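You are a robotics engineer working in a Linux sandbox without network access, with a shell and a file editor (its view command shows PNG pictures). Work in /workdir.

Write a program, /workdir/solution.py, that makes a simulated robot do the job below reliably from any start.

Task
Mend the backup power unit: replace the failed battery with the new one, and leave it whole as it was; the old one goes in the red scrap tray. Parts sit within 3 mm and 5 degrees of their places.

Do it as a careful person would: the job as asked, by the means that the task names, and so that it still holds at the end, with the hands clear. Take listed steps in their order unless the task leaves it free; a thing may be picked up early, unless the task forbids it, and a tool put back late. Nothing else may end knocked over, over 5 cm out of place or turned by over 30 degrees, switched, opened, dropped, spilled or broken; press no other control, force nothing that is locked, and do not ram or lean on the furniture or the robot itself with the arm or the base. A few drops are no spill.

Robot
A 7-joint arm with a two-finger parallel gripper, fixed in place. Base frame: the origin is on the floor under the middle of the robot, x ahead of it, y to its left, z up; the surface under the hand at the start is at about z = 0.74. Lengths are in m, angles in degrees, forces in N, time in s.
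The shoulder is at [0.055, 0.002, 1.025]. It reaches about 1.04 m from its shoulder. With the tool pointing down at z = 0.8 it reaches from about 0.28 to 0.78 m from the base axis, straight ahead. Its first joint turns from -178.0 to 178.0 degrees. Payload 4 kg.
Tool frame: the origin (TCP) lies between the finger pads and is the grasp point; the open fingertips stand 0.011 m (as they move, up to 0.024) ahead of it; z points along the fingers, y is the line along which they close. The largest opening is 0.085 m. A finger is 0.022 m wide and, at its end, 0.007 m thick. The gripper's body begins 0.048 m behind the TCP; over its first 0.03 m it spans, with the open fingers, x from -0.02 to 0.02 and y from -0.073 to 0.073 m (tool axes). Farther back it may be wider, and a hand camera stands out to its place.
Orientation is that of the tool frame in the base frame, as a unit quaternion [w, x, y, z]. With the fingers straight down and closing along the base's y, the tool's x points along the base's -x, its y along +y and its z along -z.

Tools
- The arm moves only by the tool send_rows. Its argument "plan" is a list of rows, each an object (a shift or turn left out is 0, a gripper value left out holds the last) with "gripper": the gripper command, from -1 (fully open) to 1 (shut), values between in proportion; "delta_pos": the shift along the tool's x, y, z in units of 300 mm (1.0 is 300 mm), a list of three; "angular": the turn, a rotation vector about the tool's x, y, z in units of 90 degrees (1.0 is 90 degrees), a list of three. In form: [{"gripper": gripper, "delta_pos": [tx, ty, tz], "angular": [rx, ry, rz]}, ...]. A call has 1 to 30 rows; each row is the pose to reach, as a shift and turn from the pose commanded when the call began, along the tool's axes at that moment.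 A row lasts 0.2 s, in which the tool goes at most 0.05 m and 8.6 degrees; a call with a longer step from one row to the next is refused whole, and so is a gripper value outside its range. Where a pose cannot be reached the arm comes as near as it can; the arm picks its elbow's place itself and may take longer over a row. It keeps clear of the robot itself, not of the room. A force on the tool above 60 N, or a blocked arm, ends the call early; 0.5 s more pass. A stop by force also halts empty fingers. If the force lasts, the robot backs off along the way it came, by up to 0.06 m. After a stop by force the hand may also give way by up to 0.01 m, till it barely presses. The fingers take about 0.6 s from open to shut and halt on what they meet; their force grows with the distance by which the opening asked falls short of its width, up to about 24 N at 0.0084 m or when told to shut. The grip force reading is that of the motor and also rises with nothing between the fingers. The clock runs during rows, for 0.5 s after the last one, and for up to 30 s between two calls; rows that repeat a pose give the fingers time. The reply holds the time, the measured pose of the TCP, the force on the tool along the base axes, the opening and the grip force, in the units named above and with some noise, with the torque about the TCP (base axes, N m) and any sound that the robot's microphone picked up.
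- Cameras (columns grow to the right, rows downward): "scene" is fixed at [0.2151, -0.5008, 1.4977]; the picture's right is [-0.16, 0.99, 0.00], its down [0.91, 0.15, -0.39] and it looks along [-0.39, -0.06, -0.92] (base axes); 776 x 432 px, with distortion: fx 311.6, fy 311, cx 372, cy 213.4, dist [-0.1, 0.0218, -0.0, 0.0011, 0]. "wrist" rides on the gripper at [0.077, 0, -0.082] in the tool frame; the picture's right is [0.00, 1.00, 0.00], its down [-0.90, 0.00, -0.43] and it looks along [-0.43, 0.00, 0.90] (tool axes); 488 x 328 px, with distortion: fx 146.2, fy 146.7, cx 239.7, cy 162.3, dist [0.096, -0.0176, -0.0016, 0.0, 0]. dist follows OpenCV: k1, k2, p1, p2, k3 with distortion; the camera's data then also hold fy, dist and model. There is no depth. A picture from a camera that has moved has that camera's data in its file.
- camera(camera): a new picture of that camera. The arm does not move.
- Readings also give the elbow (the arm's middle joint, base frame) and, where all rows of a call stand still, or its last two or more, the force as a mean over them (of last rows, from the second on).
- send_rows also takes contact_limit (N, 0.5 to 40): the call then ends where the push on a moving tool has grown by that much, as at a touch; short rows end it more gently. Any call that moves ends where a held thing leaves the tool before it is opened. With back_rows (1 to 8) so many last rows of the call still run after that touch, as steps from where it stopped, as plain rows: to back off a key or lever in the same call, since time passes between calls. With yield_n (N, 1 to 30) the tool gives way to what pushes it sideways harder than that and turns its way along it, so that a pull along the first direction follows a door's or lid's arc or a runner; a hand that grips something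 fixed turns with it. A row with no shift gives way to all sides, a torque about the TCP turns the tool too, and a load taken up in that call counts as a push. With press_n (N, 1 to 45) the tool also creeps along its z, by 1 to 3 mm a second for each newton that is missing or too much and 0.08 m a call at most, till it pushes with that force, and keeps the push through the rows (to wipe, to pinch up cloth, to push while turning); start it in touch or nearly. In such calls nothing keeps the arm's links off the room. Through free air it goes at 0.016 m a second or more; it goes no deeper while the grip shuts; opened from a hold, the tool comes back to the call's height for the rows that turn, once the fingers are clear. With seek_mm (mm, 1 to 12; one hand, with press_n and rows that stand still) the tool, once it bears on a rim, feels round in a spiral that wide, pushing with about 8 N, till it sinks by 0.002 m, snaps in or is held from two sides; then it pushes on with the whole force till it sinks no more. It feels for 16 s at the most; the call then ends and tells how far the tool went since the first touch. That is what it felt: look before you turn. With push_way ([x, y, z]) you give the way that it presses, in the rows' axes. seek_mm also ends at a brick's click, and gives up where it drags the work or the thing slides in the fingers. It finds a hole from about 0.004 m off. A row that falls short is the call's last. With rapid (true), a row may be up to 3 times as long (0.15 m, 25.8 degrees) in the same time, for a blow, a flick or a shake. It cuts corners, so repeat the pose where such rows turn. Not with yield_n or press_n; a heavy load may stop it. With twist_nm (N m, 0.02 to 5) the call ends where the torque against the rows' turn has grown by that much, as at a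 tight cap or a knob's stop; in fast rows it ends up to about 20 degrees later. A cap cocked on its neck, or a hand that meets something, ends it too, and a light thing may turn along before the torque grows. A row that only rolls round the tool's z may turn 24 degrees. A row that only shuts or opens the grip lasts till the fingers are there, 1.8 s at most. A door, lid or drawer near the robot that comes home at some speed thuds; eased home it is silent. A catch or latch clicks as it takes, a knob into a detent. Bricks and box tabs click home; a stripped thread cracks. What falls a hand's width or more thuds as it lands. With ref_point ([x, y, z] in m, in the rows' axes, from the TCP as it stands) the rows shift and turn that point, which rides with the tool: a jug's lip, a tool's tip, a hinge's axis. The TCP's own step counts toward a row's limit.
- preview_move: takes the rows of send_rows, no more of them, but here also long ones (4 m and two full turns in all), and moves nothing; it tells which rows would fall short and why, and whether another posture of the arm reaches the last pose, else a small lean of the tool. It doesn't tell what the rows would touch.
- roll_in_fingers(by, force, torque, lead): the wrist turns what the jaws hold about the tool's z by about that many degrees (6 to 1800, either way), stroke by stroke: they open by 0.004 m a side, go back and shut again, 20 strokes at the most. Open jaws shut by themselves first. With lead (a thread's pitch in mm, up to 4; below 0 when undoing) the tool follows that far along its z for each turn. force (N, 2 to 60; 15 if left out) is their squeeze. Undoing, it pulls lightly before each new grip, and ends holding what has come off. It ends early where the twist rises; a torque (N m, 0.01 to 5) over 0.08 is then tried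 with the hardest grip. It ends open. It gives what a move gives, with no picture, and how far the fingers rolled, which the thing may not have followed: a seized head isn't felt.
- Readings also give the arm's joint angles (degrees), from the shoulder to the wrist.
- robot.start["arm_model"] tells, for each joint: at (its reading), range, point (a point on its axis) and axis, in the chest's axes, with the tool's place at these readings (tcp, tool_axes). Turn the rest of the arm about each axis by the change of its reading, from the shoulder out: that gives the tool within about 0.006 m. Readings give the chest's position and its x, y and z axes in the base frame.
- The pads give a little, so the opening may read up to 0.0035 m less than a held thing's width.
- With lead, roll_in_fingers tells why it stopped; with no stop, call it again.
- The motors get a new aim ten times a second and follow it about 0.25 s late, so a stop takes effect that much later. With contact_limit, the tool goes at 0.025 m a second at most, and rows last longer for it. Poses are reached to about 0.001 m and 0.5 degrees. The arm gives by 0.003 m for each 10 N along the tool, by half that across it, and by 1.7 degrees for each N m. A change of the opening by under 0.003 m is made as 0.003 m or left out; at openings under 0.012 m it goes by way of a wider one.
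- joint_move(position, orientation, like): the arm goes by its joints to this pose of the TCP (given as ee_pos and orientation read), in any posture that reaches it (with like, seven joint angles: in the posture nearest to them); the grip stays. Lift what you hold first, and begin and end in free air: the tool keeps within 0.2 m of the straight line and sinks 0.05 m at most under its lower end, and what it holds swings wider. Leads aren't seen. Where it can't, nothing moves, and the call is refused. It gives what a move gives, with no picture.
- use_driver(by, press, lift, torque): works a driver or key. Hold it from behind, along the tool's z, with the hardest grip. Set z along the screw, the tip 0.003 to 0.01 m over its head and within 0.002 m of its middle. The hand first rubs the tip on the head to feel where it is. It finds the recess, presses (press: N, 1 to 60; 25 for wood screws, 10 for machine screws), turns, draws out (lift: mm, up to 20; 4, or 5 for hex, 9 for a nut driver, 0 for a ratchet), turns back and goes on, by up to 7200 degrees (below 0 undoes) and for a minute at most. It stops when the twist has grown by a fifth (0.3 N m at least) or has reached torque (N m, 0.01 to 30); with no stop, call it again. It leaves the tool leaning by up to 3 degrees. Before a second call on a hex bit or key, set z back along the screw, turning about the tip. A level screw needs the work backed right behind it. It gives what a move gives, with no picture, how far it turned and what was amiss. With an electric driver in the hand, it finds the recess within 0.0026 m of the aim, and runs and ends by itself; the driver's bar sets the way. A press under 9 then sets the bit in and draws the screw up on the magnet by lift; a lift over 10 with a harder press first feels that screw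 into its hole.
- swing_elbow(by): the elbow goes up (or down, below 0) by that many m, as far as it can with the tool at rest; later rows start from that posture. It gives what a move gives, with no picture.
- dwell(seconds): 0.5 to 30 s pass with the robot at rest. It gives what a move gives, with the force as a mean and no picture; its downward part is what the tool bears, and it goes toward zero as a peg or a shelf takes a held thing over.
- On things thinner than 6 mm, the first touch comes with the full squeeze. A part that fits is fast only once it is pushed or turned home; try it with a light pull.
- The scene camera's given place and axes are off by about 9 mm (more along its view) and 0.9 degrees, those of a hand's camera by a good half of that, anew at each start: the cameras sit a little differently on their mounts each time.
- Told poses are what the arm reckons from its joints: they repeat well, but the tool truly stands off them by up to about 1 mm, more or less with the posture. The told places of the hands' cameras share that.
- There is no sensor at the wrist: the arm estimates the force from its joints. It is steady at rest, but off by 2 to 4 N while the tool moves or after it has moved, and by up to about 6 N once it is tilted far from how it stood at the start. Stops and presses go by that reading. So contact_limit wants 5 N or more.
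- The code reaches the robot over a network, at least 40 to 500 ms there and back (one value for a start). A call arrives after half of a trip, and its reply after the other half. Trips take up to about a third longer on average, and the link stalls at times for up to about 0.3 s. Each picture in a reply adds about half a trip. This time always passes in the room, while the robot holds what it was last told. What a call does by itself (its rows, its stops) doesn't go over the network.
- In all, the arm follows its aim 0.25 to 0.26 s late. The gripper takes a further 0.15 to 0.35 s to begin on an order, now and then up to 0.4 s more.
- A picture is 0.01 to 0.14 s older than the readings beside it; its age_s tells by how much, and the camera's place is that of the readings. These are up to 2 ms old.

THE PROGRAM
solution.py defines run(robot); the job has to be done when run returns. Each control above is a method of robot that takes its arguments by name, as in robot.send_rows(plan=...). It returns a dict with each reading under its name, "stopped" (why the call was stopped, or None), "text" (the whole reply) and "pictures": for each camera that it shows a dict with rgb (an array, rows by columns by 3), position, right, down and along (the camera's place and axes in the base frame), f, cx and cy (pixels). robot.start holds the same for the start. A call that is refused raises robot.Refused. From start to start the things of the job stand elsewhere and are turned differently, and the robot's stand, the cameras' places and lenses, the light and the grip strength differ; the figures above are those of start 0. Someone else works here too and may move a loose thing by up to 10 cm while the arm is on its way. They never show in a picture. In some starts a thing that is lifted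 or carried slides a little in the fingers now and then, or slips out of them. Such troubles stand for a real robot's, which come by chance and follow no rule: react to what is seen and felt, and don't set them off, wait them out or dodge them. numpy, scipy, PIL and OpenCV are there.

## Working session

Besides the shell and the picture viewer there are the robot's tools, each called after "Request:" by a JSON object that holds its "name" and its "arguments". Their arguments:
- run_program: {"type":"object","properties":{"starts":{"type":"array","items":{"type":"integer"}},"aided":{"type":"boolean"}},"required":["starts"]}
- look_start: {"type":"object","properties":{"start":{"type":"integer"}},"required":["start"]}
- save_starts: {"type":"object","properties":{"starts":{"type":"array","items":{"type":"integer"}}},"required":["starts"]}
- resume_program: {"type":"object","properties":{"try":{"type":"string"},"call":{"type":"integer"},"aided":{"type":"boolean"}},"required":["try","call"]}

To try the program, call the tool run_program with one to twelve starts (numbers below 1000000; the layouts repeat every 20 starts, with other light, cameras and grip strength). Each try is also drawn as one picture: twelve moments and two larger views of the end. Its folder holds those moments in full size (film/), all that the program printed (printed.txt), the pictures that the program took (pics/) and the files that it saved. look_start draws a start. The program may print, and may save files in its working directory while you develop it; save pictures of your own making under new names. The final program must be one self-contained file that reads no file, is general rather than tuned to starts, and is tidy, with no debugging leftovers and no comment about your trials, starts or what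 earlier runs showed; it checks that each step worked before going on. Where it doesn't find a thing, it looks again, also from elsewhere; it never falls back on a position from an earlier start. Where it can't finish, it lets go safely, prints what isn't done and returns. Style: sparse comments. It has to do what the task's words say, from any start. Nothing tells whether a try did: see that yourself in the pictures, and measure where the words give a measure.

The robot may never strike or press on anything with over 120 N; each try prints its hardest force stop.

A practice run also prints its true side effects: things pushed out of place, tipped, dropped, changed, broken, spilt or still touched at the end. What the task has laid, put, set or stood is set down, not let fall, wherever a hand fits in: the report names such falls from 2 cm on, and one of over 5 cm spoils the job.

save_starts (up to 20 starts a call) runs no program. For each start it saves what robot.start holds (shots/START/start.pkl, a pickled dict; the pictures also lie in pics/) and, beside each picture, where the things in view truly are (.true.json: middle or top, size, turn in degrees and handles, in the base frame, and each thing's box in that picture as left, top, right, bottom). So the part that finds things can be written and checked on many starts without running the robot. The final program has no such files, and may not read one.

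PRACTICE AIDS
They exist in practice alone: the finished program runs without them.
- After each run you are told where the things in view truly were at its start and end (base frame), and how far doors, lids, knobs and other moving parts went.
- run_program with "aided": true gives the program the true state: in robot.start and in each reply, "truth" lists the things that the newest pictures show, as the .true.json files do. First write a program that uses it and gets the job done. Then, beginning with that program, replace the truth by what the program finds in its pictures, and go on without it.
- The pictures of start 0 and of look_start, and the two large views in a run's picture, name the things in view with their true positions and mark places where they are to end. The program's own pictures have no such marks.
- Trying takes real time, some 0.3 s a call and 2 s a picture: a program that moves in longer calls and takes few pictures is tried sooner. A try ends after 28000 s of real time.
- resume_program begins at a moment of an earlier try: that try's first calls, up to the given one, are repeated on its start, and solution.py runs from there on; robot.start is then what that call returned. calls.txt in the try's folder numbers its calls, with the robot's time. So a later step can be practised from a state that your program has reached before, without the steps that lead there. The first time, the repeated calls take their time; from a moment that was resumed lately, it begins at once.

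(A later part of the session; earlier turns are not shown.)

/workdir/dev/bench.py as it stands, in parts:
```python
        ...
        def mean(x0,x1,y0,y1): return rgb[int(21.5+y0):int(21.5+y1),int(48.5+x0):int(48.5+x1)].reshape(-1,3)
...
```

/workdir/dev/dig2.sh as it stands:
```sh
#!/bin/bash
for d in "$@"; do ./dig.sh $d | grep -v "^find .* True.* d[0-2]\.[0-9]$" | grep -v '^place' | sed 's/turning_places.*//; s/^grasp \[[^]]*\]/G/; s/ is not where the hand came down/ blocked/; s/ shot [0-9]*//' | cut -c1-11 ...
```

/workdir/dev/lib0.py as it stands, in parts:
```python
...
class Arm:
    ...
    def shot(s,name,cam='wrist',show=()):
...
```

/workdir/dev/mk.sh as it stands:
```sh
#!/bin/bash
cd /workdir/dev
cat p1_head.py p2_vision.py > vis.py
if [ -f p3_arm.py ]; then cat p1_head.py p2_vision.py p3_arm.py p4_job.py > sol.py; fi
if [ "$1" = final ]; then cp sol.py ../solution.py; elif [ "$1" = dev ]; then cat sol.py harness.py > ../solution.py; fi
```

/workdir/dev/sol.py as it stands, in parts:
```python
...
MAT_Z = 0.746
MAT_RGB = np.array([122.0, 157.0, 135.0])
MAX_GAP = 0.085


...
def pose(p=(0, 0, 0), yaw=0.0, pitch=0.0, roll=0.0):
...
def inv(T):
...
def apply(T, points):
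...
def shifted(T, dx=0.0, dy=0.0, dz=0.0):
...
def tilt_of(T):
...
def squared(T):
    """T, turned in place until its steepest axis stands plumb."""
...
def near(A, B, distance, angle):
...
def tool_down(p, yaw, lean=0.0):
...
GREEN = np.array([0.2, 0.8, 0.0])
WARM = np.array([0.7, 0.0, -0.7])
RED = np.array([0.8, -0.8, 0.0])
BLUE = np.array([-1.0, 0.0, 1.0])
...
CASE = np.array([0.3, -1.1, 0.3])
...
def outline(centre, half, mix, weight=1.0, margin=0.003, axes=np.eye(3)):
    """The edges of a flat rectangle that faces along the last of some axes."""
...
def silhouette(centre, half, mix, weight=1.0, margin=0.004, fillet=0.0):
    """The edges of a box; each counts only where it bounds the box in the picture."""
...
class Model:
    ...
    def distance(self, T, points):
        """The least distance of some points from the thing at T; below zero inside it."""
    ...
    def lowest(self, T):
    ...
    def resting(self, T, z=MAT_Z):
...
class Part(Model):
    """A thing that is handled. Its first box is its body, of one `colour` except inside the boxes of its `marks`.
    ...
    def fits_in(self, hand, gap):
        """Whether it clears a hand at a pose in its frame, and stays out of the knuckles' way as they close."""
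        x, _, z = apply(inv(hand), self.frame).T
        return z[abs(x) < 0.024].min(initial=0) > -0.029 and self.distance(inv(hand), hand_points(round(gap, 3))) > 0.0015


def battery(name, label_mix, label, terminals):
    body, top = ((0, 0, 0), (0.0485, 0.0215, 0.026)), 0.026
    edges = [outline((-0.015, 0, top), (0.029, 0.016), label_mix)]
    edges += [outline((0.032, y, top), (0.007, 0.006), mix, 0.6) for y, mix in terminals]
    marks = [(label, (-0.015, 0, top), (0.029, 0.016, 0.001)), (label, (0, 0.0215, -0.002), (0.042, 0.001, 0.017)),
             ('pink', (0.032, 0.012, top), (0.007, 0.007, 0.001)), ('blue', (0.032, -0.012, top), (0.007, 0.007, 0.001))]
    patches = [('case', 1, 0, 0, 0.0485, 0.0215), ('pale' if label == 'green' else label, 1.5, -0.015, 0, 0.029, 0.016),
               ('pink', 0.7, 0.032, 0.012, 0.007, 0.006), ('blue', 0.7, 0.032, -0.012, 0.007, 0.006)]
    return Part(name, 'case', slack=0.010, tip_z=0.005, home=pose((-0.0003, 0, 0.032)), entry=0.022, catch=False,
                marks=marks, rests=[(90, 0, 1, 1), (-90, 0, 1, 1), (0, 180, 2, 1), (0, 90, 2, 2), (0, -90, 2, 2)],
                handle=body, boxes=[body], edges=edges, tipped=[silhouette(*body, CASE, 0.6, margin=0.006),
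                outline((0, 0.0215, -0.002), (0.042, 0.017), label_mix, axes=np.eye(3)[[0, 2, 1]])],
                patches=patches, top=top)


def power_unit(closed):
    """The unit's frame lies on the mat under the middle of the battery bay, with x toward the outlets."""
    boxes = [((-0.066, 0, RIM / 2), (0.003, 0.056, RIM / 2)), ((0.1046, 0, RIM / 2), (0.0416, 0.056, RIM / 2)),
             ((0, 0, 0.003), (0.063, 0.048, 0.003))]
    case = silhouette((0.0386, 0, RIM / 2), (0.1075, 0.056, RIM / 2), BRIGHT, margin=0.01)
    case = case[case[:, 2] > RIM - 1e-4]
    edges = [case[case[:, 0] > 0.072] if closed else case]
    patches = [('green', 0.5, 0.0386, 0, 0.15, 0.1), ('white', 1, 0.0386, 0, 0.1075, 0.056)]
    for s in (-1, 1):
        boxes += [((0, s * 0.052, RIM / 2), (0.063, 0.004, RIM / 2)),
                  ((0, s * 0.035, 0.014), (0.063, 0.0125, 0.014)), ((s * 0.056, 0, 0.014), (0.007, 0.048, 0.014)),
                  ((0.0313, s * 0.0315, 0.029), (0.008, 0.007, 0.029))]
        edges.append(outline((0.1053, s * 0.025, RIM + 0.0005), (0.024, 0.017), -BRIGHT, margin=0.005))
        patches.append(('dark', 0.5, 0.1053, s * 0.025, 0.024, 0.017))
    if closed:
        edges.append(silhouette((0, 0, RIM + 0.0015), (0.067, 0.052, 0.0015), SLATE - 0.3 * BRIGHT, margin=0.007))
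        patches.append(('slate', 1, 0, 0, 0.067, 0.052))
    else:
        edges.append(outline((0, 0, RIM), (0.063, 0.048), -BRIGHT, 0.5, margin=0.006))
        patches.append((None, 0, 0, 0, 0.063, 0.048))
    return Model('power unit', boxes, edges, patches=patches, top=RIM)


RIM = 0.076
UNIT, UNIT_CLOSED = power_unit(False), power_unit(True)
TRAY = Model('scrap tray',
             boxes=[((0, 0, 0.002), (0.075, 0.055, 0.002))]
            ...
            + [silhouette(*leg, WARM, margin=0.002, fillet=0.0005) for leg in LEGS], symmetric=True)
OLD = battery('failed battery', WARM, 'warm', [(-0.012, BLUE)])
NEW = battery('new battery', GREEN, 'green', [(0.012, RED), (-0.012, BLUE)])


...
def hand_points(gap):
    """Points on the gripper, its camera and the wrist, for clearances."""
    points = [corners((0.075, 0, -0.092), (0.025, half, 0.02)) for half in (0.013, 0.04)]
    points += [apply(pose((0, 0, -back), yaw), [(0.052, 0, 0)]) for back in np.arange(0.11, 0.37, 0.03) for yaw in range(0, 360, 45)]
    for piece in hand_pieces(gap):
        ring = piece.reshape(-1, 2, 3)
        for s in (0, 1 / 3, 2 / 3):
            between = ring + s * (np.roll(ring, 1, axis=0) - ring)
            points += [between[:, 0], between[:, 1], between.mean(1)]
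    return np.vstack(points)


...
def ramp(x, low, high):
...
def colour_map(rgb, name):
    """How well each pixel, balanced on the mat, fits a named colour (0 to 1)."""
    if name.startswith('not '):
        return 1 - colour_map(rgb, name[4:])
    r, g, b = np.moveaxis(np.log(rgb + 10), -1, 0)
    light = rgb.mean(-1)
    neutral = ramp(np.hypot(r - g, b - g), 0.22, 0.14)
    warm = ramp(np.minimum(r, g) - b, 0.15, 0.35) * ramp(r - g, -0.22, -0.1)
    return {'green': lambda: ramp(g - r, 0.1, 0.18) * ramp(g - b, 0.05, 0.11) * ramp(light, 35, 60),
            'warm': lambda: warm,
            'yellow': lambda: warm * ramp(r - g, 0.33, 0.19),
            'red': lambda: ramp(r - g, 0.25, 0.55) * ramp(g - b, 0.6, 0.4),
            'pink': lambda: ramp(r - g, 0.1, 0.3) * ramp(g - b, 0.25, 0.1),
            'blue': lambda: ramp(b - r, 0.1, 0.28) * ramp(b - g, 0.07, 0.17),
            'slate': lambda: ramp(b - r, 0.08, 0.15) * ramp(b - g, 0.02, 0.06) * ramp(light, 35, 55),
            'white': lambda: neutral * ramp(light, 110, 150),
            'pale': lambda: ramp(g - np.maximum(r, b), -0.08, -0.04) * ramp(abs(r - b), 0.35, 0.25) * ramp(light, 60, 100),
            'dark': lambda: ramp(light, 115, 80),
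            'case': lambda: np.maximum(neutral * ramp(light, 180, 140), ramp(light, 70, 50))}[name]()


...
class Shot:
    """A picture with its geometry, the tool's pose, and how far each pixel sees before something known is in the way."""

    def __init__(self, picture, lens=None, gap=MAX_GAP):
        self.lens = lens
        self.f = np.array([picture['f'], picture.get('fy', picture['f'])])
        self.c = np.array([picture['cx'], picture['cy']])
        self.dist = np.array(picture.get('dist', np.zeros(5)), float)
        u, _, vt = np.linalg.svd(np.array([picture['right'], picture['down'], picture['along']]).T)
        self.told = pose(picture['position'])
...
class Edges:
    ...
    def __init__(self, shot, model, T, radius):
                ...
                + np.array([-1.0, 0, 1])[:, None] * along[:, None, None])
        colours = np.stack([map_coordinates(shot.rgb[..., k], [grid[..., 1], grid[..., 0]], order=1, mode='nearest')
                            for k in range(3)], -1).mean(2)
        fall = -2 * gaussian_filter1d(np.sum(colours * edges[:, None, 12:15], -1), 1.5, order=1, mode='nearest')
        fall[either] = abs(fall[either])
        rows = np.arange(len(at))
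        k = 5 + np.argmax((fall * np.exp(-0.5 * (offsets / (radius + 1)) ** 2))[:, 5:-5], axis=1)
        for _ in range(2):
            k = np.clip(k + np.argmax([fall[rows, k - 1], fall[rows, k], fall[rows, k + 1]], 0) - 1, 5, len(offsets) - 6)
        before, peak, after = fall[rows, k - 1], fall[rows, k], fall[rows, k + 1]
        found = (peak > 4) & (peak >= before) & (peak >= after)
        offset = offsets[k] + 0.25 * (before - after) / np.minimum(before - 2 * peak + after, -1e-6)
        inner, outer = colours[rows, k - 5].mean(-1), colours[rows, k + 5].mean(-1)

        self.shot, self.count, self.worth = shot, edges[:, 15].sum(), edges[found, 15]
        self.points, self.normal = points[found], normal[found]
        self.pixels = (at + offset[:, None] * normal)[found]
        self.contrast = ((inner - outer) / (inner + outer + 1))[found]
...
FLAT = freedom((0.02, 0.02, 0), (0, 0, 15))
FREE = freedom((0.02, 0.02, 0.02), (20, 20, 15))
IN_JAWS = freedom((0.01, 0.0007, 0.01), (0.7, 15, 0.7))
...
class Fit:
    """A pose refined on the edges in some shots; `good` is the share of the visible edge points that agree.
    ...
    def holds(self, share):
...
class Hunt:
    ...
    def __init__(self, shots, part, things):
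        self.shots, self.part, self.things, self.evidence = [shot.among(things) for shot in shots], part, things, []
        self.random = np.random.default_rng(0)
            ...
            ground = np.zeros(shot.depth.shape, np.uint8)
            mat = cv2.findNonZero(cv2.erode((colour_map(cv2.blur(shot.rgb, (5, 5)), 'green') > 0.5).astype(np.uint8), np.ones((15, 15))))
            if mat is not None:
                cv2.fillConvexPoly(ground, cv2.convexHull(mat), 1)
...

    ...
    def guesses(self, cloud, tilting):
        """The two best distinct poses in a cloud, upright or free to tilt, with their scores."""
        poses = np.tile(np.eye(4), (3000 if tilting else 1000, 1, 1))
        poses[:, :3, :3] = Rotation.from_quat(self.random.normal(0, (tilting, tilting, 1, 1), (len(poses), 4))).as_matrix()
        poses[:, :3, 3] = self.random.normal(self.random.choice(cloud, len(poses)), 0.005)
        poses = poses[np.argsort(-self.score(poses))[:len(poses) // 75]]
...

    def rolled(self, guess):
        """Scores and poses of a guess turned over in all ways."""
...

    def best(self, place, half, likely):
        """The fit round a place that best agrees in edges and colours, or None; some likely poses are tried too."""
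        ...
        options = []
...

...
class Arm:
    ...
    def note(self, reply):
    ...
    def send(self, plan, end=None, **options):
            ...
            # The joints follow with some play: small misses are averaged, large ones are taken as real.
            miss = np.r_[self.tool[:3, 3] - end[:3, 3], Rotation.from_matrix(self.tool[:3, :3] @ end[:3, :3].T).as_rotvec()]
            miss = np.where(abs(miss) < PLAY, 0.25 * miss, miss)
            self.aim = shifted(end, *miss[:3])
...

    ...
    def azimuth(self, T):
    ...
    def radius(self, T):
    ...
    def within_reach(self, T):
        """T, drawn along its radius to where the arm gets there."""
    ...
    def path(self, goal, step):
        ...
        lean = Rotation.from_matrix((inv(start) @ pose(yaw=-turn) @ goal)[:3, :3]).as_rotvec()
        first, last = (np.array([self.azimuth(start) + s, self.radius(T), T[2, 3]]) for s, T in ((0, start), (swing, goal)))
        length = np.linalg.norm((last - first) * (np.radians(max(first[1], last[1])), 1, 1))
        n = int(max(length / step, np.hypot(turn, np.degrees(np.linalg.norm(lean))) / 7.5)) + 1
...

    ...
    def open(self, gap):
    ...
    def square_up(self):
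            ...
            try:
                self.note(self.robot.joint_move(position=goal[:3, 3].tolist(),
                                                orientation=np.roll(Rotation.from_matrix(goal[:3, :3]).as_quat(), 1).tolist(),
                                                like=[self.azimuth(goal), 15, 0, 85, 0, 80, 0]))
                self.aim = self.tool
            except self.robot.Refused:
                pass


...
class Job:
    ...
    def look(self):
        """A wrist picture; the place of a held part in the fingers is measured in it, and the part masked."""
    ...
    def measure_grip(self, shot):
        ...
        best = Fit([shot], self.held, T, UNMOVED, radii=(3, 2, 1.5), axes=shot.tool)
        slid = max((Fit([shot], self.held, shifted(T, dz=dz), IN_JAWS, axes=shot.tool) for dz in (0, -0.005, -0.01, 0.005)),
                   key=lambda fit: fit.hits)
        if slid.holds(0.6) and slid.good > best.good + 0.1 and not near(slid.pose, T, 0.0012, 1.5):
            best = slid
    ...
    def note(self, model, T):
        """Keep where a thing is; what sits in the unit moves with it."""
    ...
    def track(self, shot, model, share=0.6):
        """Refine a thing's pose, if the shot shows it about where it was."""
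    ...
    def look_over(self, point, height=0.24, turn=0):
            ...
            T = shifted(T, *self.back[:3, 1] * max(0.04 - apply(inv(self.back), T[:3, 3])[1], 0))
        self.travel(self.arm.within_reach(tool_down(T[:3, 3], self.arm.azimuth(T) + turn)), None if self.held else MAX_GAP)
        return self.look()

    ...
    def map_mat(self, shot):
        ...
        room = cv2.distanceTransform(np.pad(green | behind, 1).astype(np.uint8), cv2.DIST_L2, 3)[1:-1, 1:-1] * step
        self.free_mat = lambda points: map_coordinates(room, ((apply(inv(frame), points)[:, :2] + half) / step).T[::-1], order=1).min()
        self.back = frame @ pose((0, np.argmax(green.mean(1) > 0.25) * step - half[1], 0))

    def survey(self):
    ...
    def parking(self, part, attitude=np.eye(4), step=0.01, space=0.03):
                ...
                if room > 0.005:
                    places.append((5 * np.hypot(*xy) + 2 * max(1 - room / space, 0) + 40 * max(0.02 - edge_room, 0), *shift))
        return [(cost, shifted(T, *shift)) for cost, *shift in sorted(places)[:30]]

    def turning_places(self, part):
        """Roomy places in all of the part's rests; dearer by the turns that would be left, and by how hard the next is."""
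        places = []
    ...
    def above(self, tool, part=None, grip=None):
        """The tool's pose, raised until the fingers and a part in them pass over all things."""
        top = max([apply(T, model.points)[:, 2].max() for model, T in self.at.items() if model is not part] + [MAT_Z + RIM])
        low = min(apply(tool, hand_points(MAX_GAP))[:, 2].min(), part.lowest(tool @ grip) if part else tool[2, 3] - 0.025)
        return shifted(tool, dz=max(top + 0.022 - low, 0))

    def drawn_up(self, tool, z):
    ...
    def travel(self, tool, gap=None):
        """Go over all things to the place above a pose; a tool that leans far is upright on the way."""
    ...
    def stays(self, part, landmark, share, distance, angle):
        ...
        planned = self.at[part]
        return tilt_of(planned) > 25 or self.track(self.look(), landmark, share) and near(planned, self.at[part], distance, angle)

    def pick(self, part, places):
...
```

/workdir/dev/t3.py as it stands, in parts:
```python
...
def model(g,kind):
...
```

```bash
cd /workdir/dev; cat > ed1.py <<'E'
def sub(f, a, b):
    s=open(f).read()
    assert s.count(a)==1,(f,a[:60],s.count(a))
    open(f,'w').write(s.replace(a,b))
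f='p1_head.py'
sub(f,'''        return z[abs(x) < 0.024].min(initial=0) > -0.029 and self.distance(inv(hand), hand_points(round(gap, 3))) > 0.0015
''','''        deepest = z[abs(x) < 0.024].min(initial=0)
        return deepest > -0.029 and self.distance(inv(hand), hand_points(round(gap, 3))) > 0.0015
''')
s=open(f).read()
a=s.index('def battery('); b=s.index('def power_unit')
s=s[:a]+'''def battery(name, label, label_mix, terminals, **model):
    """A battery has a label on its top and one on a side; `terminals` are those that stand out from its label."""
    body, top = ((0, 0, 0), (0.0485, 0.0215, 0.026)), 0.026
    edges = [outline((-0.015, 0, top), (0.029, 0.016), label_mix)]
    edges += [outline((0.032, y, top), (0.007, 0.006), mix, 0.6) for y, mix in terminals]
    tipped = [silhouette(*body, CASE, 0.6, margin=0.006),
              outline((0, 0.0215, -0.002), (0.042, 0.017), label_mix, axes=np.eye(3)[[0, 2, 1]])]
    marks = [(label, (-0.015, 0, top), (0.029, 0.016, 0.001)),
             (label, (0, 0.0215, -0.002), (0.042, 0.001, 0.017)),
             ('pink', (0.032, 0.012, top), (0.007, 0.007, 0.001)),
             ('blue', (0.032, -0.012, top), (0.007, 0.007, 0.001))]
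    return Part(name, 'case', handle=body, slack=0.010, tip_z=0.005, home=pose((-0.0003, 0, 0.032)), entry=0.022,
                catch=False, rests=[(90, 0, 1, 1), (-90, 0, 1, 1), (0, 180, 2, 1), (0, 90, 2, 2), (0, -90, 2, 2)],
                marks=marks, boxes=[body], edges=edges, tipped=tipped, **model)


'''+s[b:]
open(f,'w').write(s)
sub(f,'''OLD = battery('failed battery', WARM, 'warm', [(-0.012, BLUE)])
NEW = battery('new battery', GREEN, 'green', [(0.012, RED), (-0.012, BLUE)])
''','''OLD = battery('failed battery', 'warm', WARM, [(-0.012, BLUE)])
NEW = battery('new battery', 'green', GREEN, [(0.012, RED), (-0.012, BLUE)], top=0.026,
              patches=[('case', 1, 0, 0, 0.0485, 0.0215), ('pale', 1.5, -0.015, 0, 0.029, 0.016),
                       ('pink', 0.7, 0.032, 0.012, 0.007, 0.006), ('blue', 0.7, 0.032, -0.012, 0.007, 0.006)])
''')
sub(f,'''    points += [apply(pose((0, 0, -back), yaw), [(0.052, 0, 0)]) for back in np.arange(0.11, 0.37, 0.03) for yaw in range(0, 360, 45)]
''','''    points += [apply(pose((0, 0, -back), yaw), [(0.052, 0, 0)])
               for back in np.arange(0.11, 0.37, 0.03) for yaw in range(0, 360, 45)]
''')
sub(f,'''MAX_GAP = 0.085
''','''RIM = 0.076
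MAX_GAP = 0.085
''')
sub(f,'''RIM = 0.076
UNIT, UNIT_CLOSED''','''UNIT, UNIT_CLOSED''')
sub(f,'''`terminals` are those that stand out from its label."""''','''`terminals` are those with clear edges."""''')

f='p2_vision.py'
sub(f,'''            'pale': lambda: ramp(g - np.maximum(r, b), -0.08, -0.04) * ramp(abs(r - b), 0.35, 0.25) * ramp(light, 60, 100),
''','''            'pale': lambda: (ramp(g - np.maximum(r, b), -0.08, -0.04) * ramp(abs(r - b), 0.35, 0.25)
                             * ramp(light, 60, 100)),
''')
sub(f,'''"""A picture with its geometry, the tool's pose, and how far each pixel sees before something known is in the way."""''',
'''"""A picture with its geometry, the tool's pose, and how far each pixel sees before a known thing is in the way."""''')
sub(f,'''            k = np.clip(k + np.argmax([fall[rows, k - 1], fall[rows, k], fall[rows, k + 1]], 0) - 1, 5, len(offsets) - 6)
''','''            uphill = np.argmax([fall[rows, k - 1], fall[rows, k], fall[rows, k + 1]], 0) - 1
            k = np.clip(k + uphill, 5, len(offsets) - 6)
''')
sub(f,'''            mat = cv2.findNonZero(cv2.erode((colour_map(cv2.blur(shot.rgb, (5, 5)), 'green') > 0.5).astype(np.uint8), np.ones((15, 15))))
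''','''            green = colour_map(cv2.blur(shot.rgb, (5, 5)), 'green') > 0.5
            mat = cv2.findNonZero(cv2.erode(green.astype(np.uint8), np.ones((15, 15))))
''')
sub(f,'''        poses[:, :3, :3] = Rotation.from_quat(self.random.normal(0, (tilting, tilting, 1, 1), (len(poses), 4))).as_matrix()
''','''        turns = self.random.normal(0, (tilting, tilting, 1, 1), (len(poses), 4))
        poses[:, :3, :3] = Rotation.from_quat(turns).as_matrix()
''')
s=open(f).read()
a=s.index('    def best(self, place')
s=s[:a]+'''    def starts(self, place, half):
        """Poses round a place that are worth a fit, and the score that it takes."""
        clouds = list(self.clouds(place, half))
        upright, tilted = ([guess for cloud in clouds for guess in self.guesses(cloud, tilting)] for tilting in (0, 1))
        enough = max([50] + [0.25 * score for score, _ in tilted])
        poses = [T for score, T in upright if score > enough]
        for score, guess in tilted:
            if score > enough:
                poses += [T for kept, T in self.rolled(guess) if kept > 0.6 * score]
        return poses, enough

    def best(self, place, half, likely):
        """The fit round a place that best agrees in edges and colours, or None; some likely poses are tried too."""
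        starts, enough = self.starts(place, half)
        options = []
        for start in likely + starts:
            fit = Fit(self.shots, self.part, start, FREE)
            options.append((0, fit))
            flat = self.part.resting(squared(fit.pose))
            if near(fit.pose, flat, 0.012, 25):
                options.append((0.1, Fit(self.shots, self.part, flat, FLAT)))
        options = [(bonus + fit.good + 0.04 * fit.pose[2, 2], fit)
                   for bonus, fit in options if fit.holds(0.5) and fit.hits > 25]
        if not options:
            return None
        merits, fits = zip(*options)
        scores, hits = self.score(np.array([fit.pose for fit in fits])), np.array([fit.hits for fit in fits])
        best = np.argmax(merits + scores / max(*scores, enough) + 0.2 * hits / hits.max())
        return fits[best] if scores[best] > enough else None
'''
open(f,'w').write(s)

f='p3_arm.py'
sub(f,'''            miss = np.r_[self.tool[:3, 3] - end[:3, 3], Rotation.from_matrix(self.tool[:3, :3] @ end[:3, :3].T).as_rotvec()]
''','''            turn = Rotation.from_matrix(self.tool[:3, :3] @ end[:3, :3].T).as_rotvec()
            miss = np.r_[self.tool[:3, 3] - end[:3, 3], turn]
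''')
sub(f,'''        first, last = (np.array([self.azimuth(start) + s, self.radius(T), T[2, 3]]) for s, T in ((0, start), (swing, goal)))
''','''        first = np.array([self.azimuth(start), self.radius(start), start[2, 3]])
        last = np.array([first[0] + swing, self.radius(goal), goal[2, 3]])
''')
sub(f,'''            try:
                self.note(self.robot.joint_move(position=goal[:3, 3].tolist(),
                                                orientation=np.roll(Rotation.from_matrix(goal[:3, :3]).as_quat(), 1).tolist(),
                                                like=[self.azimuth(goal), 15, 0, 85, 0, 80, 0]))
''','''            orientation = np.roll(Rotation.from_matrix(goal[:3, :3]).as_quat(), 1)
            try:
                self.note(self.robot.joint_move(position=goal[:3, 3].tolist(), orientation=orientation.tolist(),
                                                like=[self.azimuth(goal), 15, 0, 85, 0, 80, 0]))
''')

f='p4_job.py'
sub(f,'''        slid = max((Fit([shot], self.held, shifted(T, dz=dz), IN_JAWS, axes=shot.tool) for dz in (0, -0.005, -0.01, 0.005)),
                   key=lambda fit: fit.hits)
''','''        slid = max((Fit([shot], self.held, shifted(T, dz=dz), IN_JAWS, axes=shot.tool)
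                    for dz in (0, -0.005, -0.01, 0.005)), key=lambda fit: fit.hits)
''')
sub(f,'''        self.travel(self.arm.within_reach(tool_down(T[:3, 3], self.arm.azimuth(T) + turn)), None if self.held else MAX_GAP)
''','''        tool = tool_down(T[:3, 3], self.arm.azimuth(T) + turn)
        self.travel(self.arm.within_reach(tool), None if self.held else MAX_GAP)
''')
sub(f,'''        self.free_mat = lambda points: map_coordinates(room, ((apply(inv(frame), points)[:, :2] + half) / step).T[::-1], order=1).min()
        self.back = frame @ pose((0, np.argmax(green.mean(1) > 0.25) * step - half[1], 0))
''','''
        def free_mat(points):
            cells = (apply(inv(frame), points)[:, :2] + half) / step
            return map_coordinates(room, cells.T[::-1], order=1).min()

        self.free_mat = free_mat
        self.back = frame @ pose((0, np.argmax(green.mean(1) > 0.25) * step - half[1], 0))
''')
sub(f,'''                    places.append((5 * np.hypot(*xy) + 2 * max(1 - room / space, 0) + 40 * max(0.02 - edge_room, 0), *shift))
''','''                    cost = 5 * np.hypot(*xy) + 2 * max(1 - room / space, 0) + 40 * max(0.02 - edge_room, 0)
                    places.append((cost, *shift))
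''')
sub(f,'''"""Roomy places in all of the part's rests; dearer by the turns that would be left, and by how hard the next is."""''',
'''"""Roomy places in all of the part's rests; dearer by the turns still to make, and by how hard the next is."""''')
sub(f,'''        top = max([apply(T, model.points)[:, 2].max() for model, T in self.at.items() if model is not part] + [MAT_Z + RIM])
        low = min(apply(tool, hand_points(MAX_GAP))[:, 2].min(), part.lowest(tool @ grip) if part else tool[2, 3] - 0.025)
        return shifted(tool, dz=max(top + 0.022 - low, 0))
''','''        tops = [apply(T, model.points)[:, 2].max() for model, T in self.at.items() if model is not part]
        lows = apply(tool, hand_points(MAX_GAP))[:, 2].min(), part.lowest(tool @ grip) if part else tool[2, 3] - 0.025
        return shifted(tool, dz=max(max([*tops, MAT_Z + RIM]) + 0.022 - min(lows), 0))
''')
sub(f,'''        return tilt_of(planned) > 25 or self.track(self.look(), landmark, share) and near(planned, self.at[part], distance, angle)
''','''        if tilt_of(planned) > 25:
            return True
        return self.track(self.look(), landmark, share) and near(planned, self.at[part], distance, angle)
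''')
E
python3 ed1.py && ./mk.sh dev && awk 'length>120{print FILENAME":"FNR": "length}' sol.py; python3 -c "import sol"; wc -l sol.py
```

```text
1356 sol.py
```

Request:
{"name": "run_program", "arguments": {"starts": [0,1,2,3,4,5,6,7,8,9], "aided": true}}

```text
start 0: the program ran to its end; ended at 189 s after 107 calls; force stops 0; side effects: none; picture: runs/031_start0/film.png
truly, at the start (base frame, m): new battery middle [-0.012, -0.455, 0.772], turned 95.0 degrees; battery cover middle [0.099, -0.535, 0.83], turned -180.0 degrees; red scrap tray top [0.352, -0.535, 0.75], turned 0.0 degrees
truly, at the end (base frame, m): battery cover middle [0.099, -0.535, 0.83], turned -180.0 degrees; failed battery middle [0.351, -0.533, 0.776], turned 180.0 degrees; red scrap tray top [0.352, -0.535, 0.75], turned 0.0 degrees; backup power unit middle [0.137, -0.535, 0.784], turned -180.0 degrees; green job board middle [0.12, -0.495, 0.743], turned -180.0 degrees; red scrap tray middle [0.352, -0.535, 0.758], turned -180.0 degrees; backup power leaflet middle [0.183, -0.848, 0.873], turned 173.0 degrees
The battery is replaced and the unit is whole again.

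start 1: the program ran to its end; ended at 174 s after 113 calls; force stops 0; side effects: none; picture: runs/031_start1/film.png
truly, at the start (base frame, m): new battery middle [0.056, -0.552, 0.772], turned 106.0 degrees; battery cover middle [0.249, -0.535, 0.83], turned -180.0 degrees; red scrap tray top [0.502, -0.535, 0.75], turned 0.0 degrees; backup power unit middle [0.288, -0.535, 0.784], turned -180.0 degrees; green job board middle [0.27, -0.495, 0.743], turned -180.0 degrees
truly, at the end (base frame, m): battery cover middle [0.249, -0.535, 0.83], turned -180.0 degrees; failed battery middle [0.501, -0.535, 0.776], turned -180.0 degrees; backup power unit middle [0.288, -0.535, 0.784], turned -180.0 degrees; green job board middle [0.27, -0.495, 0.743], turned -180.0 degrees; red scrap tray middle [0.502, -0.535, 0.758], turned 180.0 degrees; backup power leaflet middle [0.367, -0.825, 0.873], turned 165.0 degrees
The battery is replaced and the unit is whole again.

start 2: the program ran to its end; ended at 315 s after 161 calls; force stops 0; side effects: none; picture: runs/031_start2/film.png
truly, at the start (base frame, m): new battery middle [0.243, -0.381, 0.772], turned 25.0 degrees; battery cover middle [0.448, -0.308, 0.83], turned -135.0 degrees; red scrap tray top [0.627, -0.129, 0.75], turned 45.0 degrees; red scrap tray middle [0.627, -0.129, 0.758], turned -135.0 degrees
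truly, at the end (base frame, m): battery cover middle [0.448, -0.308, 0.83], turned -135.0 degrees; failed battery middle [0.626, -0.129, 0.776], turned -135.0 degrees; red scrap tray top [0.627, -0.129, 0.75], turned 45.0 degrees; backup power unit middle [0.476, -0.281, 0.784], turned -135.0 degrees; green job board middle [0.435, -0.265, 0.743], turned -135.0 degrees; backup power leaflet middle [0.692, -0.414, 0.873], turned -139.0 degrees; red scrap tray middle [0.627, -0.129, 0.758], turned -135.0 degrees
The battery is replaced and the unit is whole again.

start 3: the program ran to its end; ended at 310 s after 162 calls; force stops 0; side effects: none; picture: runs/031_start3/film.png
truly, at the start (base frame, m): new battery middle [0.291, -0.332, 0.772], turned -75.0 degrees; battery cover middle [0.413, -0.273, 0.83], turned -135.0 degrees; red scrap tray top [0.592, -0.094, 0.75], turned 45.0 degrees; backup power unit middle [0.44, -0.246, 0.784], turned -135.0 degrees; green job board middle [0.399, -0.23, 0.743], turned -135.0 degrees; red scrap tray middle [0.592, -0.094, 0.758], turned -135.0 degrees; backup power leaflet middle [0.721, -0.409, 0.873], turned -124.0 degrees
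truly, at the end (base frame, m): battery cover middle [0.413, -0.273, 0.83], turned -135.0 degrees; failed battery middle [0.593, -0.095, 0.776], turned -135.0 degrees; red scrap tray top [0.592, -0.094, 0.75], turned 45.0 degrees; backup power unit middle [0.44, -0.246, 0.784], turned -135.0 degrees; green job board middle [0.4, -0.23, 0.743], turned -135.0 degrees; red scrap tray middle [0.592, -0.094, 0.758], turned -135.0 degrees; backup power leaflet middle [0.721, -0.409, 0.873], turned -124.0 degrees
The battery is replaced and the unit is whole again.

start 4: the program ran to its end; ended at 290 s after 143 calls; force stops 0; side effects: none; picture: runs/031_start4/film.png
truly, at the start (base frame, m): new battery middle [0.046, -0.684, 0.772], turned 12.0 degrees; battery cover middle [0.249, -0.635, 0.83], turned -180.0 degrees; red scrap tray top [0.502, -0.635, 0.75], turned 0.0 degrees; green job board middle [0.27, -0.595, 0.743], turned -180.0 degrees; backup power unit middle [0.288, -0.635, 0.784], turned -180.0 degrees
truly, at the end (base frame, m): battery cover middle [0.249, -0.635, 0.83], turned -180.0 degrees; failed battery middle [0.495, -0.62, 0.776], turned -180.0 degrees; backup power unit middle [0.288, -0.635, 0.784], turned -180.0 degrees; green job board middle [0.27, -0.595, 0.743], turned -180.0 degrees; backup power leaflet middle [0.273, -0.916, 0.873], turned 168.0 degrees; red scrap tray middle [0.502, -0.635, 0.758], turned -180.0 degrees
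The battery is replaced and the unit is whole again.

start 5: the program ran to its end; ended at 200 s after 109 calls; force stops 0; side effects: none; picture: runs/031_start5/film.png
truly, at the start (base frame, m): new battery middle [0.25, -0.424, 0.772], turned -111.0 degrees; battery cover middle [0.448, -0.308, 0.83], turned -135.0 degrees; red scrap tray top [0.627, -0.129, 0.75], turned 45.0 degrees; green job board middle [0.435, -0.265, 0.743], turned -135.0 degrees; backup power unit middle [0.476, -0.281, 0.784], turned -135.0 degrees
truly, at the end (base frame, m): battery cover middle [0.448, -0.308, 0.83], turned -135.0 degrees; failed battery middle [0.628, -0.13, 0.776], turned -135.0 degrees; red scrap tray top [0.627, -0.129, 0.75], turned 45.0 degrees; backup power unit middle [0.476, -0.281, 0.784], turned -135.0 degrees; green job board middle [0.435, -0.265, 0.743], turned -135.0 degrees; red scrap tray middle [0.627, -0.129, 0.758], turned -135.0 degrees; backup power leaflet middle [0.753, -0.408, 0.873], turned -142.0 degrees
The battery is replaced and the unit is whole again.

start 6: the program ran to its end; ended at 208 s after 115 calls; force stops 0; side effects: none; picture: runs/031_start6/film.png
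truly, at the start (base frame, m): new battery middle [0.025, -0.527, 0.772], turned -45.0 degrees; battery cover middle [0.199, -0.485, 0.83], turned -180.0 degrees; red scrap tray top [0.452, -0.485, 0.75], turned 0.0 degrees; backup power unit middle [0.238, -0.485, 0.784], turned -180.0 degrees; green job board middle [0.22, -0.445, 0.743], turned -180.0 degrees; red scrap tray middle [0.452, -0.485, 0.758], turned -180.0 degrees
truly, at the end (base frame, m): battery cover middle [0.199, -0.485, 0.83], turned 180.0 degrees; failed battery middle [0.451, -0.485, 0.776], turned -180.0 degrees; backup power unit middle [0.238, -0.485, 0.784], turned -180.0 degrees; green job board middle [0.22, -0.445, 0.743], turned 180.0 degrees; red scrap tray middle [0.452, -0.485, 0.758], turned 180.0 degrees; backup power leaflet middle [0.28, -0.781, 0.873], turned 171.0 degrees
The battery is replaced and the unit is whole again.

start 7: the program ran to its end; ended at 194 s after 110 calls; force stops 0; side effects: none; picture: runs/031_start7/film.png
truly, at the start (base frame, m): new battery middle [0.353, -0.429, 0.772], turned 92.0 degrees; battery cover middle [0.448, -0.308, 0.83], turned -135.0 degrees; red scrap tray top [0.627, -0.13, 0.75], turned 45.0 degrees; backup power unit middle [0.475, -0.281, 0.784], turned -135.0 degrees; green job board middle [0.435, -0.265, 0.743], turned -135.0 degrees; red scrap tray middle [0.627, -0.13, 0.758], turned -135.0 degrees
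truly, at the end (base frame, m): battery cover middle [0.448, -0.309, 0.83], turned -135.0 degrees; failed battery middle [0.626, -0.129, 0.776], turned -135.0 degrees; red scrap tray top [0.627, -0.13, 0.75], turned 45.0 degrees; backup power unit middle [0.475, -0.281, 0.784], turned -135.0 degrees; green job board middle [0.435, -0.265, 0.743], turned -135.0 degrees; red scrap tray middle [0.627, -0.13, 0.758], turned -135.0 degrees; backup power leaflet middle [0.744, -0.436, 0.873], turned -137.0 degrees
The battery is replaced and the unit is whole again.

start 8: the program ran to its end; ended at 223 s after 128 calls; force stops 0; side effects: none; picture: runs/031_start8/film.png
truly, at the start (base frame, m): new battery middle [0.415, -0.579, 0.772], turned -66.0 degrees; battery cover middle [0.554, -0.414, 0.83], turned -135.0 degrees; red scrap tray top [0.733, -0.236, 0.75], turned 45.0 degrees; red scrap tray middle [0.733, -0.236, 0.758], turned -135.0 degrees
truly, at the end (base frame, m): battery cover middle [0.554, -0.415, 0.83], turned -135.0 degrees; failed battery middle [0.733, -0.235, 0.776], turned -135.0 degrees; backup power unit middle [0.582, -0.387, 0.784], turned -135.0 degrees; green job board middle [0.541, -0.371, 0.743], turned -135.0 degrees; backup power leaflet middle [0.746, -0.607, 0.873], turned -138.0 degrees; red scrap tray middle [0.733, -0.236, 0.758], turned -135.0 degrees
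The battery is replaced and the unit is whole again.

start 9: the program ran to its end; ended at 195 s after 116 calls; force stops 0; side effects: none; picture: runs/031_start9/film.png
truly, at the start (base frame, m): new battery middle [0.247, -0.417, 0.772], turned 77.0 degrees; battery cover middle [0.448, -0.308, 0.83], turned -135.0 degrees; red scrap tray top [0.627, -0.13, 0.75], turned 45.0 degrees; red scrap tray middle [0.627, -0.13, 0.758], turned -135.0 degrees; backup power unit middle [0.475, -0.281, 0.784], turned -135.0 degrees; green job board middle [0.435, -0.265, 0.743], turned -135.0 degrees
truly, at the end (base frame, m): battery cover middle [0.448, -0.308, 0.83], turned -135.0 degrees; failed battery middle [0.626, -0.129, 0.776], turned -135.0 degrees; red scrap tray top [0.627, -0.13, 0.75], turned 45.0 degrees; backup power unit middle [0.476, -0.281, 0.784], turned -135.0 degrees; green job board middle [0.435, -0.265, 0.743], turned -135.0 degrees; backup power leaflet middle [0.648, -0.498, 0.873], turned -141.0 degrees; red scrap tray middle [0.627, -0.13, 0.758], turned -135.0 degrees
The battery is replaced and the unit is whole again.
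```

```bash
cd /workdir/dev; N=20 ./dig2.sh ../runs/031_start*; cat stats.sh; cat dig.sh
```

```text
--- 031_start0  t189 n|The is replaced and the unit is whole again.|
--- 031_start1  t174 n|The is replaced and the unit is whole again.|
--- 031_start2  t315 n|#64 t111 n7  (-196 93 88 y159 t-0) F [1.1, -1.0, -0.7] gap 0.0328 0 j3 49 j7 -54  stopped in row 7: the held t|#118 t217 n6  (-179 -54 133 y-0 t-0) F [-0.4, -0.8, 0.9] gap 0 17 j3 -1 j7 102  stopped in row 6: the held thi|TA: the cover blocked.|The is replaced and the unit is whole again.|
--- 031_start3  t310 n|#42 t74 n7  (-0 0 92 y-0 t-0) F [-1.0, -0.3, -0.5] gap 0 0 j3 -8 j7 77  stopped in row 6: the held thing left |#58 t117 n7  (-0 -0 92 y-0 t-0) F [-1.2, 1.1, -1.7] gap 0 27 j3 -11 j7 75  stopped in row 6: the held thing le|TA: the plug blocked.|The is replaced and the unit is whole again.|
--- 031_start4  t289 n|#60 t119 n7  (-202 -49 88 y-167 t-0) F [-0.4, -1.3, -1.0] gap 0 8 j3 2 j7 -76  stopped in row 7: the held thin|The is replaced and the unit is whole again.|
--- 031_start5  t200 n|The is replaced and the unit is whole again.|
--- 031_start6  t208 n|The is replaced and the unit is whole again.|
--- 031_start7  t194 n|The is replaced and the unit is whole again.|
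--- 031_start8  t223 n|The is replaced and the unit is whole again.|
--- 031_start9  t195 n|The is replaced and the unit is whole again.|
#!/bin/bash
# brief per-run digest
for d in "$@"; do echo "--- $d  $(grep -o ' t[0-9]* n' $d/log.txt | tail -1)"; grep -v '^ \|^==' $d/log.txt | uniq -c | cut -c1-200; grep -B0 'left the tool' $d/log.txt | cut -c1-120; done
#!/bin/bash
for d in "$@"; do echo "--- $(basename $d) $(grep -o ' t[0-9]* n' $d/log.txt | tail -1)"; grep -E '^[A-Z]|^     (find|place)|turning_places|left the tool' $d/log.txt | grep -v 'left the fingers\|laid down' | grep -v 'place.* t0 c0' | sed 's/^ *//; s/\.[0-9]\([ )]\)/\1/g; s/ dev [0-9.]*//; s/link plug/plug/; s/ battery//; s/Trying again/TA/' | cut -c1-150; done
```

Request:
{"name": "run_program", "arguments": {"starts": [10,11,12,13,14,15,16,17,18,19], "aided": true}}

```text
start 10: the program ran to its end; ended at 171 s after 108 calls; force stops 0; side effects: none; picture: runs/032_start10/film.png
truly, at the start (base frame, m): new battery middle [0.341, -0.513, 0.772], turned 97.0 degrees; battery cover middle [0.484, -0.414, 0.83], turned -135.0 degrees; red scrap tray top [0.663, -0.236, 0.75], turned 45.0 degrees; green job board middle [0.47, -0.371, 0.743], turned -135.0 degrees; backup power unit middle [0.511, -0.387, 0.784], turned -135.0 degrees
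truly, at the end (base frame, m): battery cover middle [0.484, -0.415, 0.83], turned -135.0 degrees; failed battery middle [0.662, -0.235, 0.776], turned -135.0 degrees; red scrap tray top [0.663, -0.236, 0.75], turned 45.0 degrees; backup power unit middle [0.511, -0.387, 0.784], turned -135.0 degrees; green job board middle [0.47, -0.371, 0.743], turned -135.0 degrees; backup power leaflet middle [0.74, -0.507, 0.873], turned -134.0 degrees; red scrap tray middle [0.663, -0.236, 0.758], turned -135.0 degrees
The battery is replaced and the unit is whole again.

start 11: the program ran to its end; ended at 212 s after 112 calls; force stops 0; side effects: none; picture: runs/032_start11/film.png
truly, at the start (base frame, m): new battery middle [0.33, -0.47, 0.772], turned -98.0 degrees; battery cover middle [0.484, -0.273, 0.83], turned -135.0 degrees; red scrap tray top [0.663, -0.094, 0.75], turned 45.0 degrees; backup power unit middle [0.511, -0.246, 0.784], turned -135.0 degrees; green job board middle [0.47, -0.23, 0.743], turned -135.0 degrees; backup power leaflet middle [0.638, -0.482, 0.873], turned -138.0 degrees
truly, at the end (base frame, m): battery cover middle [0.484, -0.273, 0.83], turned -135.0 degrees; failed battery middle [0.661, -0.093, 0.776], turned -135.0 degrees; red scrap tray top [0.663, -0.094, 0.75], turned 45.0 degrees; backup power unit middle [0.511, -0.246, 0.784], turned -135.0 degrees; green job board middle [0.47, -0.23, 0.743], turned -135.0 degrees; backup power leaflet middle [0.638, -0.482, 0.873], turned -138.0 degrees; red scrap tray middle [0.663, -0.094, 0.758], turned -135.0 degrees
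The battery is replaced and the unit is whole again.

start 12: the program ran to its end; ended at 431 s after 233 calls; force stops 0; side effects: none; picture: runs/032_start12/film.png
truly, at the start (base frame, m): new battery middle [0.281, -0.429, 0.772], turned -142.0 degrees; battery cover middle [0.484, -0.273, 0.83], turned -135.0 degrees; red scrap tray top [0.663, -0.094, 0.75], turned 45.0 degrees; backup power unit middle [0.511, -0.246, 0.784], turned -135.0 degrees; red scrap tray middle [0.663, -0.094, 0.758], turned -135.0 degrees; green job board middle [0.47, -0.23, 0.743], turned -135.0 degrees
truly, at the end (base frame, m): battery cover middle [0.484, -0.273, 0.83], turned -135.0 degrees; failed battery middle [0.662, -0.094, 0.776], turned -135.0 degrees; red scrap tray top [0.663, -0.094, 0.75], turned 45.0 degrees; backup power unit middle [0.511, -0.246, 0.784], turned -135.0 degrees; green job board middle [0.47, -0.23, 0.743], turned -135.0 degrees; backup power leaflet middle [0.753, -0.415, 0.873], turned -147.0 degrees; red scrap tray middle [0.663, -0.094, 0.758], turned -135.0 degrees
The battery is replaced and the unit is whole again.

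start 13: the program ran to its end; ended at 184 s after 110 calls; force stops 0; side effects: none; picture: runs/032_start13/film.png
truly, at the start (base frame, m): new battery middle [0.377, -0.493, 0.772], turned 91.0 degrees; battery cover middle [0.448, -0.379, 0.83], turned -135.0 degrees; red scrap tray top [0.627, -0.2, 0.75], turned 45.0 degrees; red scrap tray middle [0.627, -0.2, 0.758], turned -135.0 degrees; backup power unit middle [0.475, -0.352, 0.784], turned -135.0 degrees; green job board middle [0.435, -0.336, 0.743], turned -135.0 degrees
truly, at the end (base frame, m): battery cover middle [0.448, -0.379, 0.83], turned -135.0 degrees; backup power unit middle [0.476, -0.352, 0.784], turned -135.0 degrees; green job board middle [0.435, -0.336, 0.743], turned -135.0 degrees; backup power leaflet middle [0.608, -0.588, 0.873], turned -139.0 degrees; red scrap tray middle [0.627, -0.2, 0.758], turned -135.0 degrees
The battery is replaced and the unit is whole again.

start 14: the program ran to its end; ended at 165 s after 105 calls; force stops 0; side effects: none; picture: runs/032_start14/film.png
truly, at the start (base frame, m): new battery middle [0.375, -0.424, 0.772], turned -56.0 degrees; battery cover middle [0.59, -0.308, 0.83], turned -135.0 degrees; red scrap tray top [0.769, -0.13, 0.75], turned 45.0 degrees
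truly, at the end (base frame, m): battery cover middle [0.59, -0.309, 0.83], turned -135.0 degrees; failed battery middle [0.758, -0.118, 0.776], turned -135.0 degrees; red scrap tray top [0.769, -0.13, 0.75], turned 45.0 degrees; backup power unit middle [0.617, -0.281, 0.784], turned -135.0 degrees; green job board middle [0.576, -0.265, 0.743], turned -135.0 degrees; backup power leaflet middle [0.838, -0.478, 0.873], turned -131.0 degrees; red scrap tray middle [0.769, -0.13, 0.758], turned -135.0 degrees
The battery is replaced and the unit is whole again.

start 15: the program ran to its end; ended at 260 s after 136 calls; force stops 0; side effects: none; picture: runs/032_start15/film.png
truly, at the start (base frame, m): new battery middle [0.378, -0.525, 0.772], turned -17.0 degrees; battery cover middle [0.484, -0.344, 0.83], turned -135.0 degrees; red scrap tray top [0.663, -0.165, 0.75], turned 45.0 degrees; red scrap tray middle [0.663, -0.165, 0.758], turned -135.0 degrees; backup power unit middle [0.511, -0.317, 0.784], turned -135.0 degrees
truly, at the end (base frame, m): battery cover middle [0.484, -0.344, 0.83], turned -135.0 degrees; failed battery middle [0.662, -0.166, 0.776], turned -135.0 degrees; red scrap tray top [0.663, -0.165, 0.75], turned 45.0 degrees; backup power unit middle [0.511, -0.317, 0.784], turned -135.0 degrees; green job board middle [0.47, -0.301, 0.743], turned -135.0 degrees; red scrap tray middle [0.663, -0.165, 0.758], turned -135.0 degrees; backup power leaflet middle [0.806, -0.46, 0.873], turned -141.0 degrees
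The battery is replaced and the unit is whole again.

start 16: the program ran to its end; ended at 254 s after 144 calls; force stops 0; side effects: none; picture: runs/032_start16/film.png
truly, at the start (base frame, m): new battery middle [0.456, -0.486, 0.772], turned 50.0 degrees; battery cover middle [0.59, -0.308, 0.83], turned -135.0 degrees; red scrap tray top [0.769, -0.13, 0.75], turned 45.0 degrees
truly, at the end (base frame, m): battery cover middle [0.59, -0.309, 0.83], turned -135.0 degrees; failed battery middle [0.768, -0.128, 0.776], turned -135.0 degrees; red scrap tray top [0.769, -0.13, 0.75], turned 45.0 degrees; backup power unit middle [0.617, -0.281, 0.784], turned -135.0 degrees; green job board middle [0.576, -0.265, 0.743], turned -135.0 degrees; red scrap tray middle [0.769, -0.13, 0.758], turned -135.0 degrees; backup power leaflet middle [0.881, -0.42, 0.873], turned -141.0 degrees
The battery is replaced and the unit is whole again.

start 17: the program ran to its end; ended at 180 s after 111 calls; force stops 0; side effects: none; picture: runs/032_start17/film.png
truly, at the start (base frame, m): new battery middle [0.015, -0.695, 0.772], turned 134.0 degrees; battery cover middle [0.149, -0.635, 0.83], turned -180.0 degrees; red scrap tray top [0.402, -0.635, 0.75], turned 0.0 degrees; green job board middle [0.17, -0.595, 0.743], turned -180.0 degrees; backup power unit middle [0.188, -0.635, 0.784], turned -180.0 degrees
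truly, at the end (base frame, m): battery cover middle [0.149, -0.635, 0.83], turned -180.0 degrees; backup power unit middle [0.187, -0.635, 0.784], turned -180.0 degrees; green job board middle [0.17, -0.595, 0.743], turned -180.0 degrees; red scrap tray middle [0.402, -0.635, 0.758], turned -180.0 degrees; backup power leaflet middle [0.213, -0.945, 0.873], turned 173.0 degrees
The battery is replaced and the unit is whole again.

start 18: the program ran to its end; ended at 174 s after 109 calls; force stops 0; side effects: none; picture: runs/032_start18/film.png
truly, at the start (base frame, m): new battery middle [0.254, -0.437, 0.772], turned 175.0 degrees; battery cover middle [0.249, -0.535, 0.83], turned -180.0 degrees; red scrap tray top [0.502, -0.535, 0.75], turned 0.0 degrees; backup power unit middle [0.288, -0.535, 0.784], turned -180.0 degrees; green job board middle [0.27, -0.495, 0.743], turned -180.0 degrees; red scrap tray middle [0.502, -0.535, 0.758], turned -180.0 degrees
truly, at the end (base frame, m): battery cover middle [0.249, -0.535, 0.83], turned -180.0 degrees; backup power unit middle [0.288, -0.535, 0.784], turned -180.0 degrees; green job board middle [0.27, -0.495, 0.743], turned -180.0 degrees; red scrap tray middle [0.502, -0.535, 0.758], turned -180.0 degrees; backup power leaflet middle [0.358, -0.836, 0.873], turned 168.0 degrees
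The battery is replaced and the unit is whole again.

start 19: the program ran to its end; ended at 186 s after 109 calls; force stops 0; side effects: none; picture: runs/032_start19/film.png
truly, at the start (base frame, m): new battery middle [0.344, -0.49, 0.772], turned -154.0 degrees; battery cover middle [0.484, -0.414, 0.83], turned -135.0 degrees; red scrap tray top [0.663, -0.236, 0.75], turned 45.0 degrees
truly, at the end (base frame, m): battery cover middle [0.484, -0.415, 0.83], turned -135.0 degrees; failed battery middle [0.661, -0.236, 0.776], turned -135.0 degrees; red scrap tray top [0.663, -0.236, 0.75], turned 45.0 degrees; backup power unit middle [0.511, -0.387, 0.784], turned -135.0 degrees; green job board middle [0.47, -0.371, 0.743], turned -135.0 degrees; backup power leaflet middle [0.698, -0.603, 0.873], turned -127.0 degrees; red scrap tray middle [0.663, -0.236, 0.758], turned -135.0 degrees
The battery is replaced and the unit is whole again.
```

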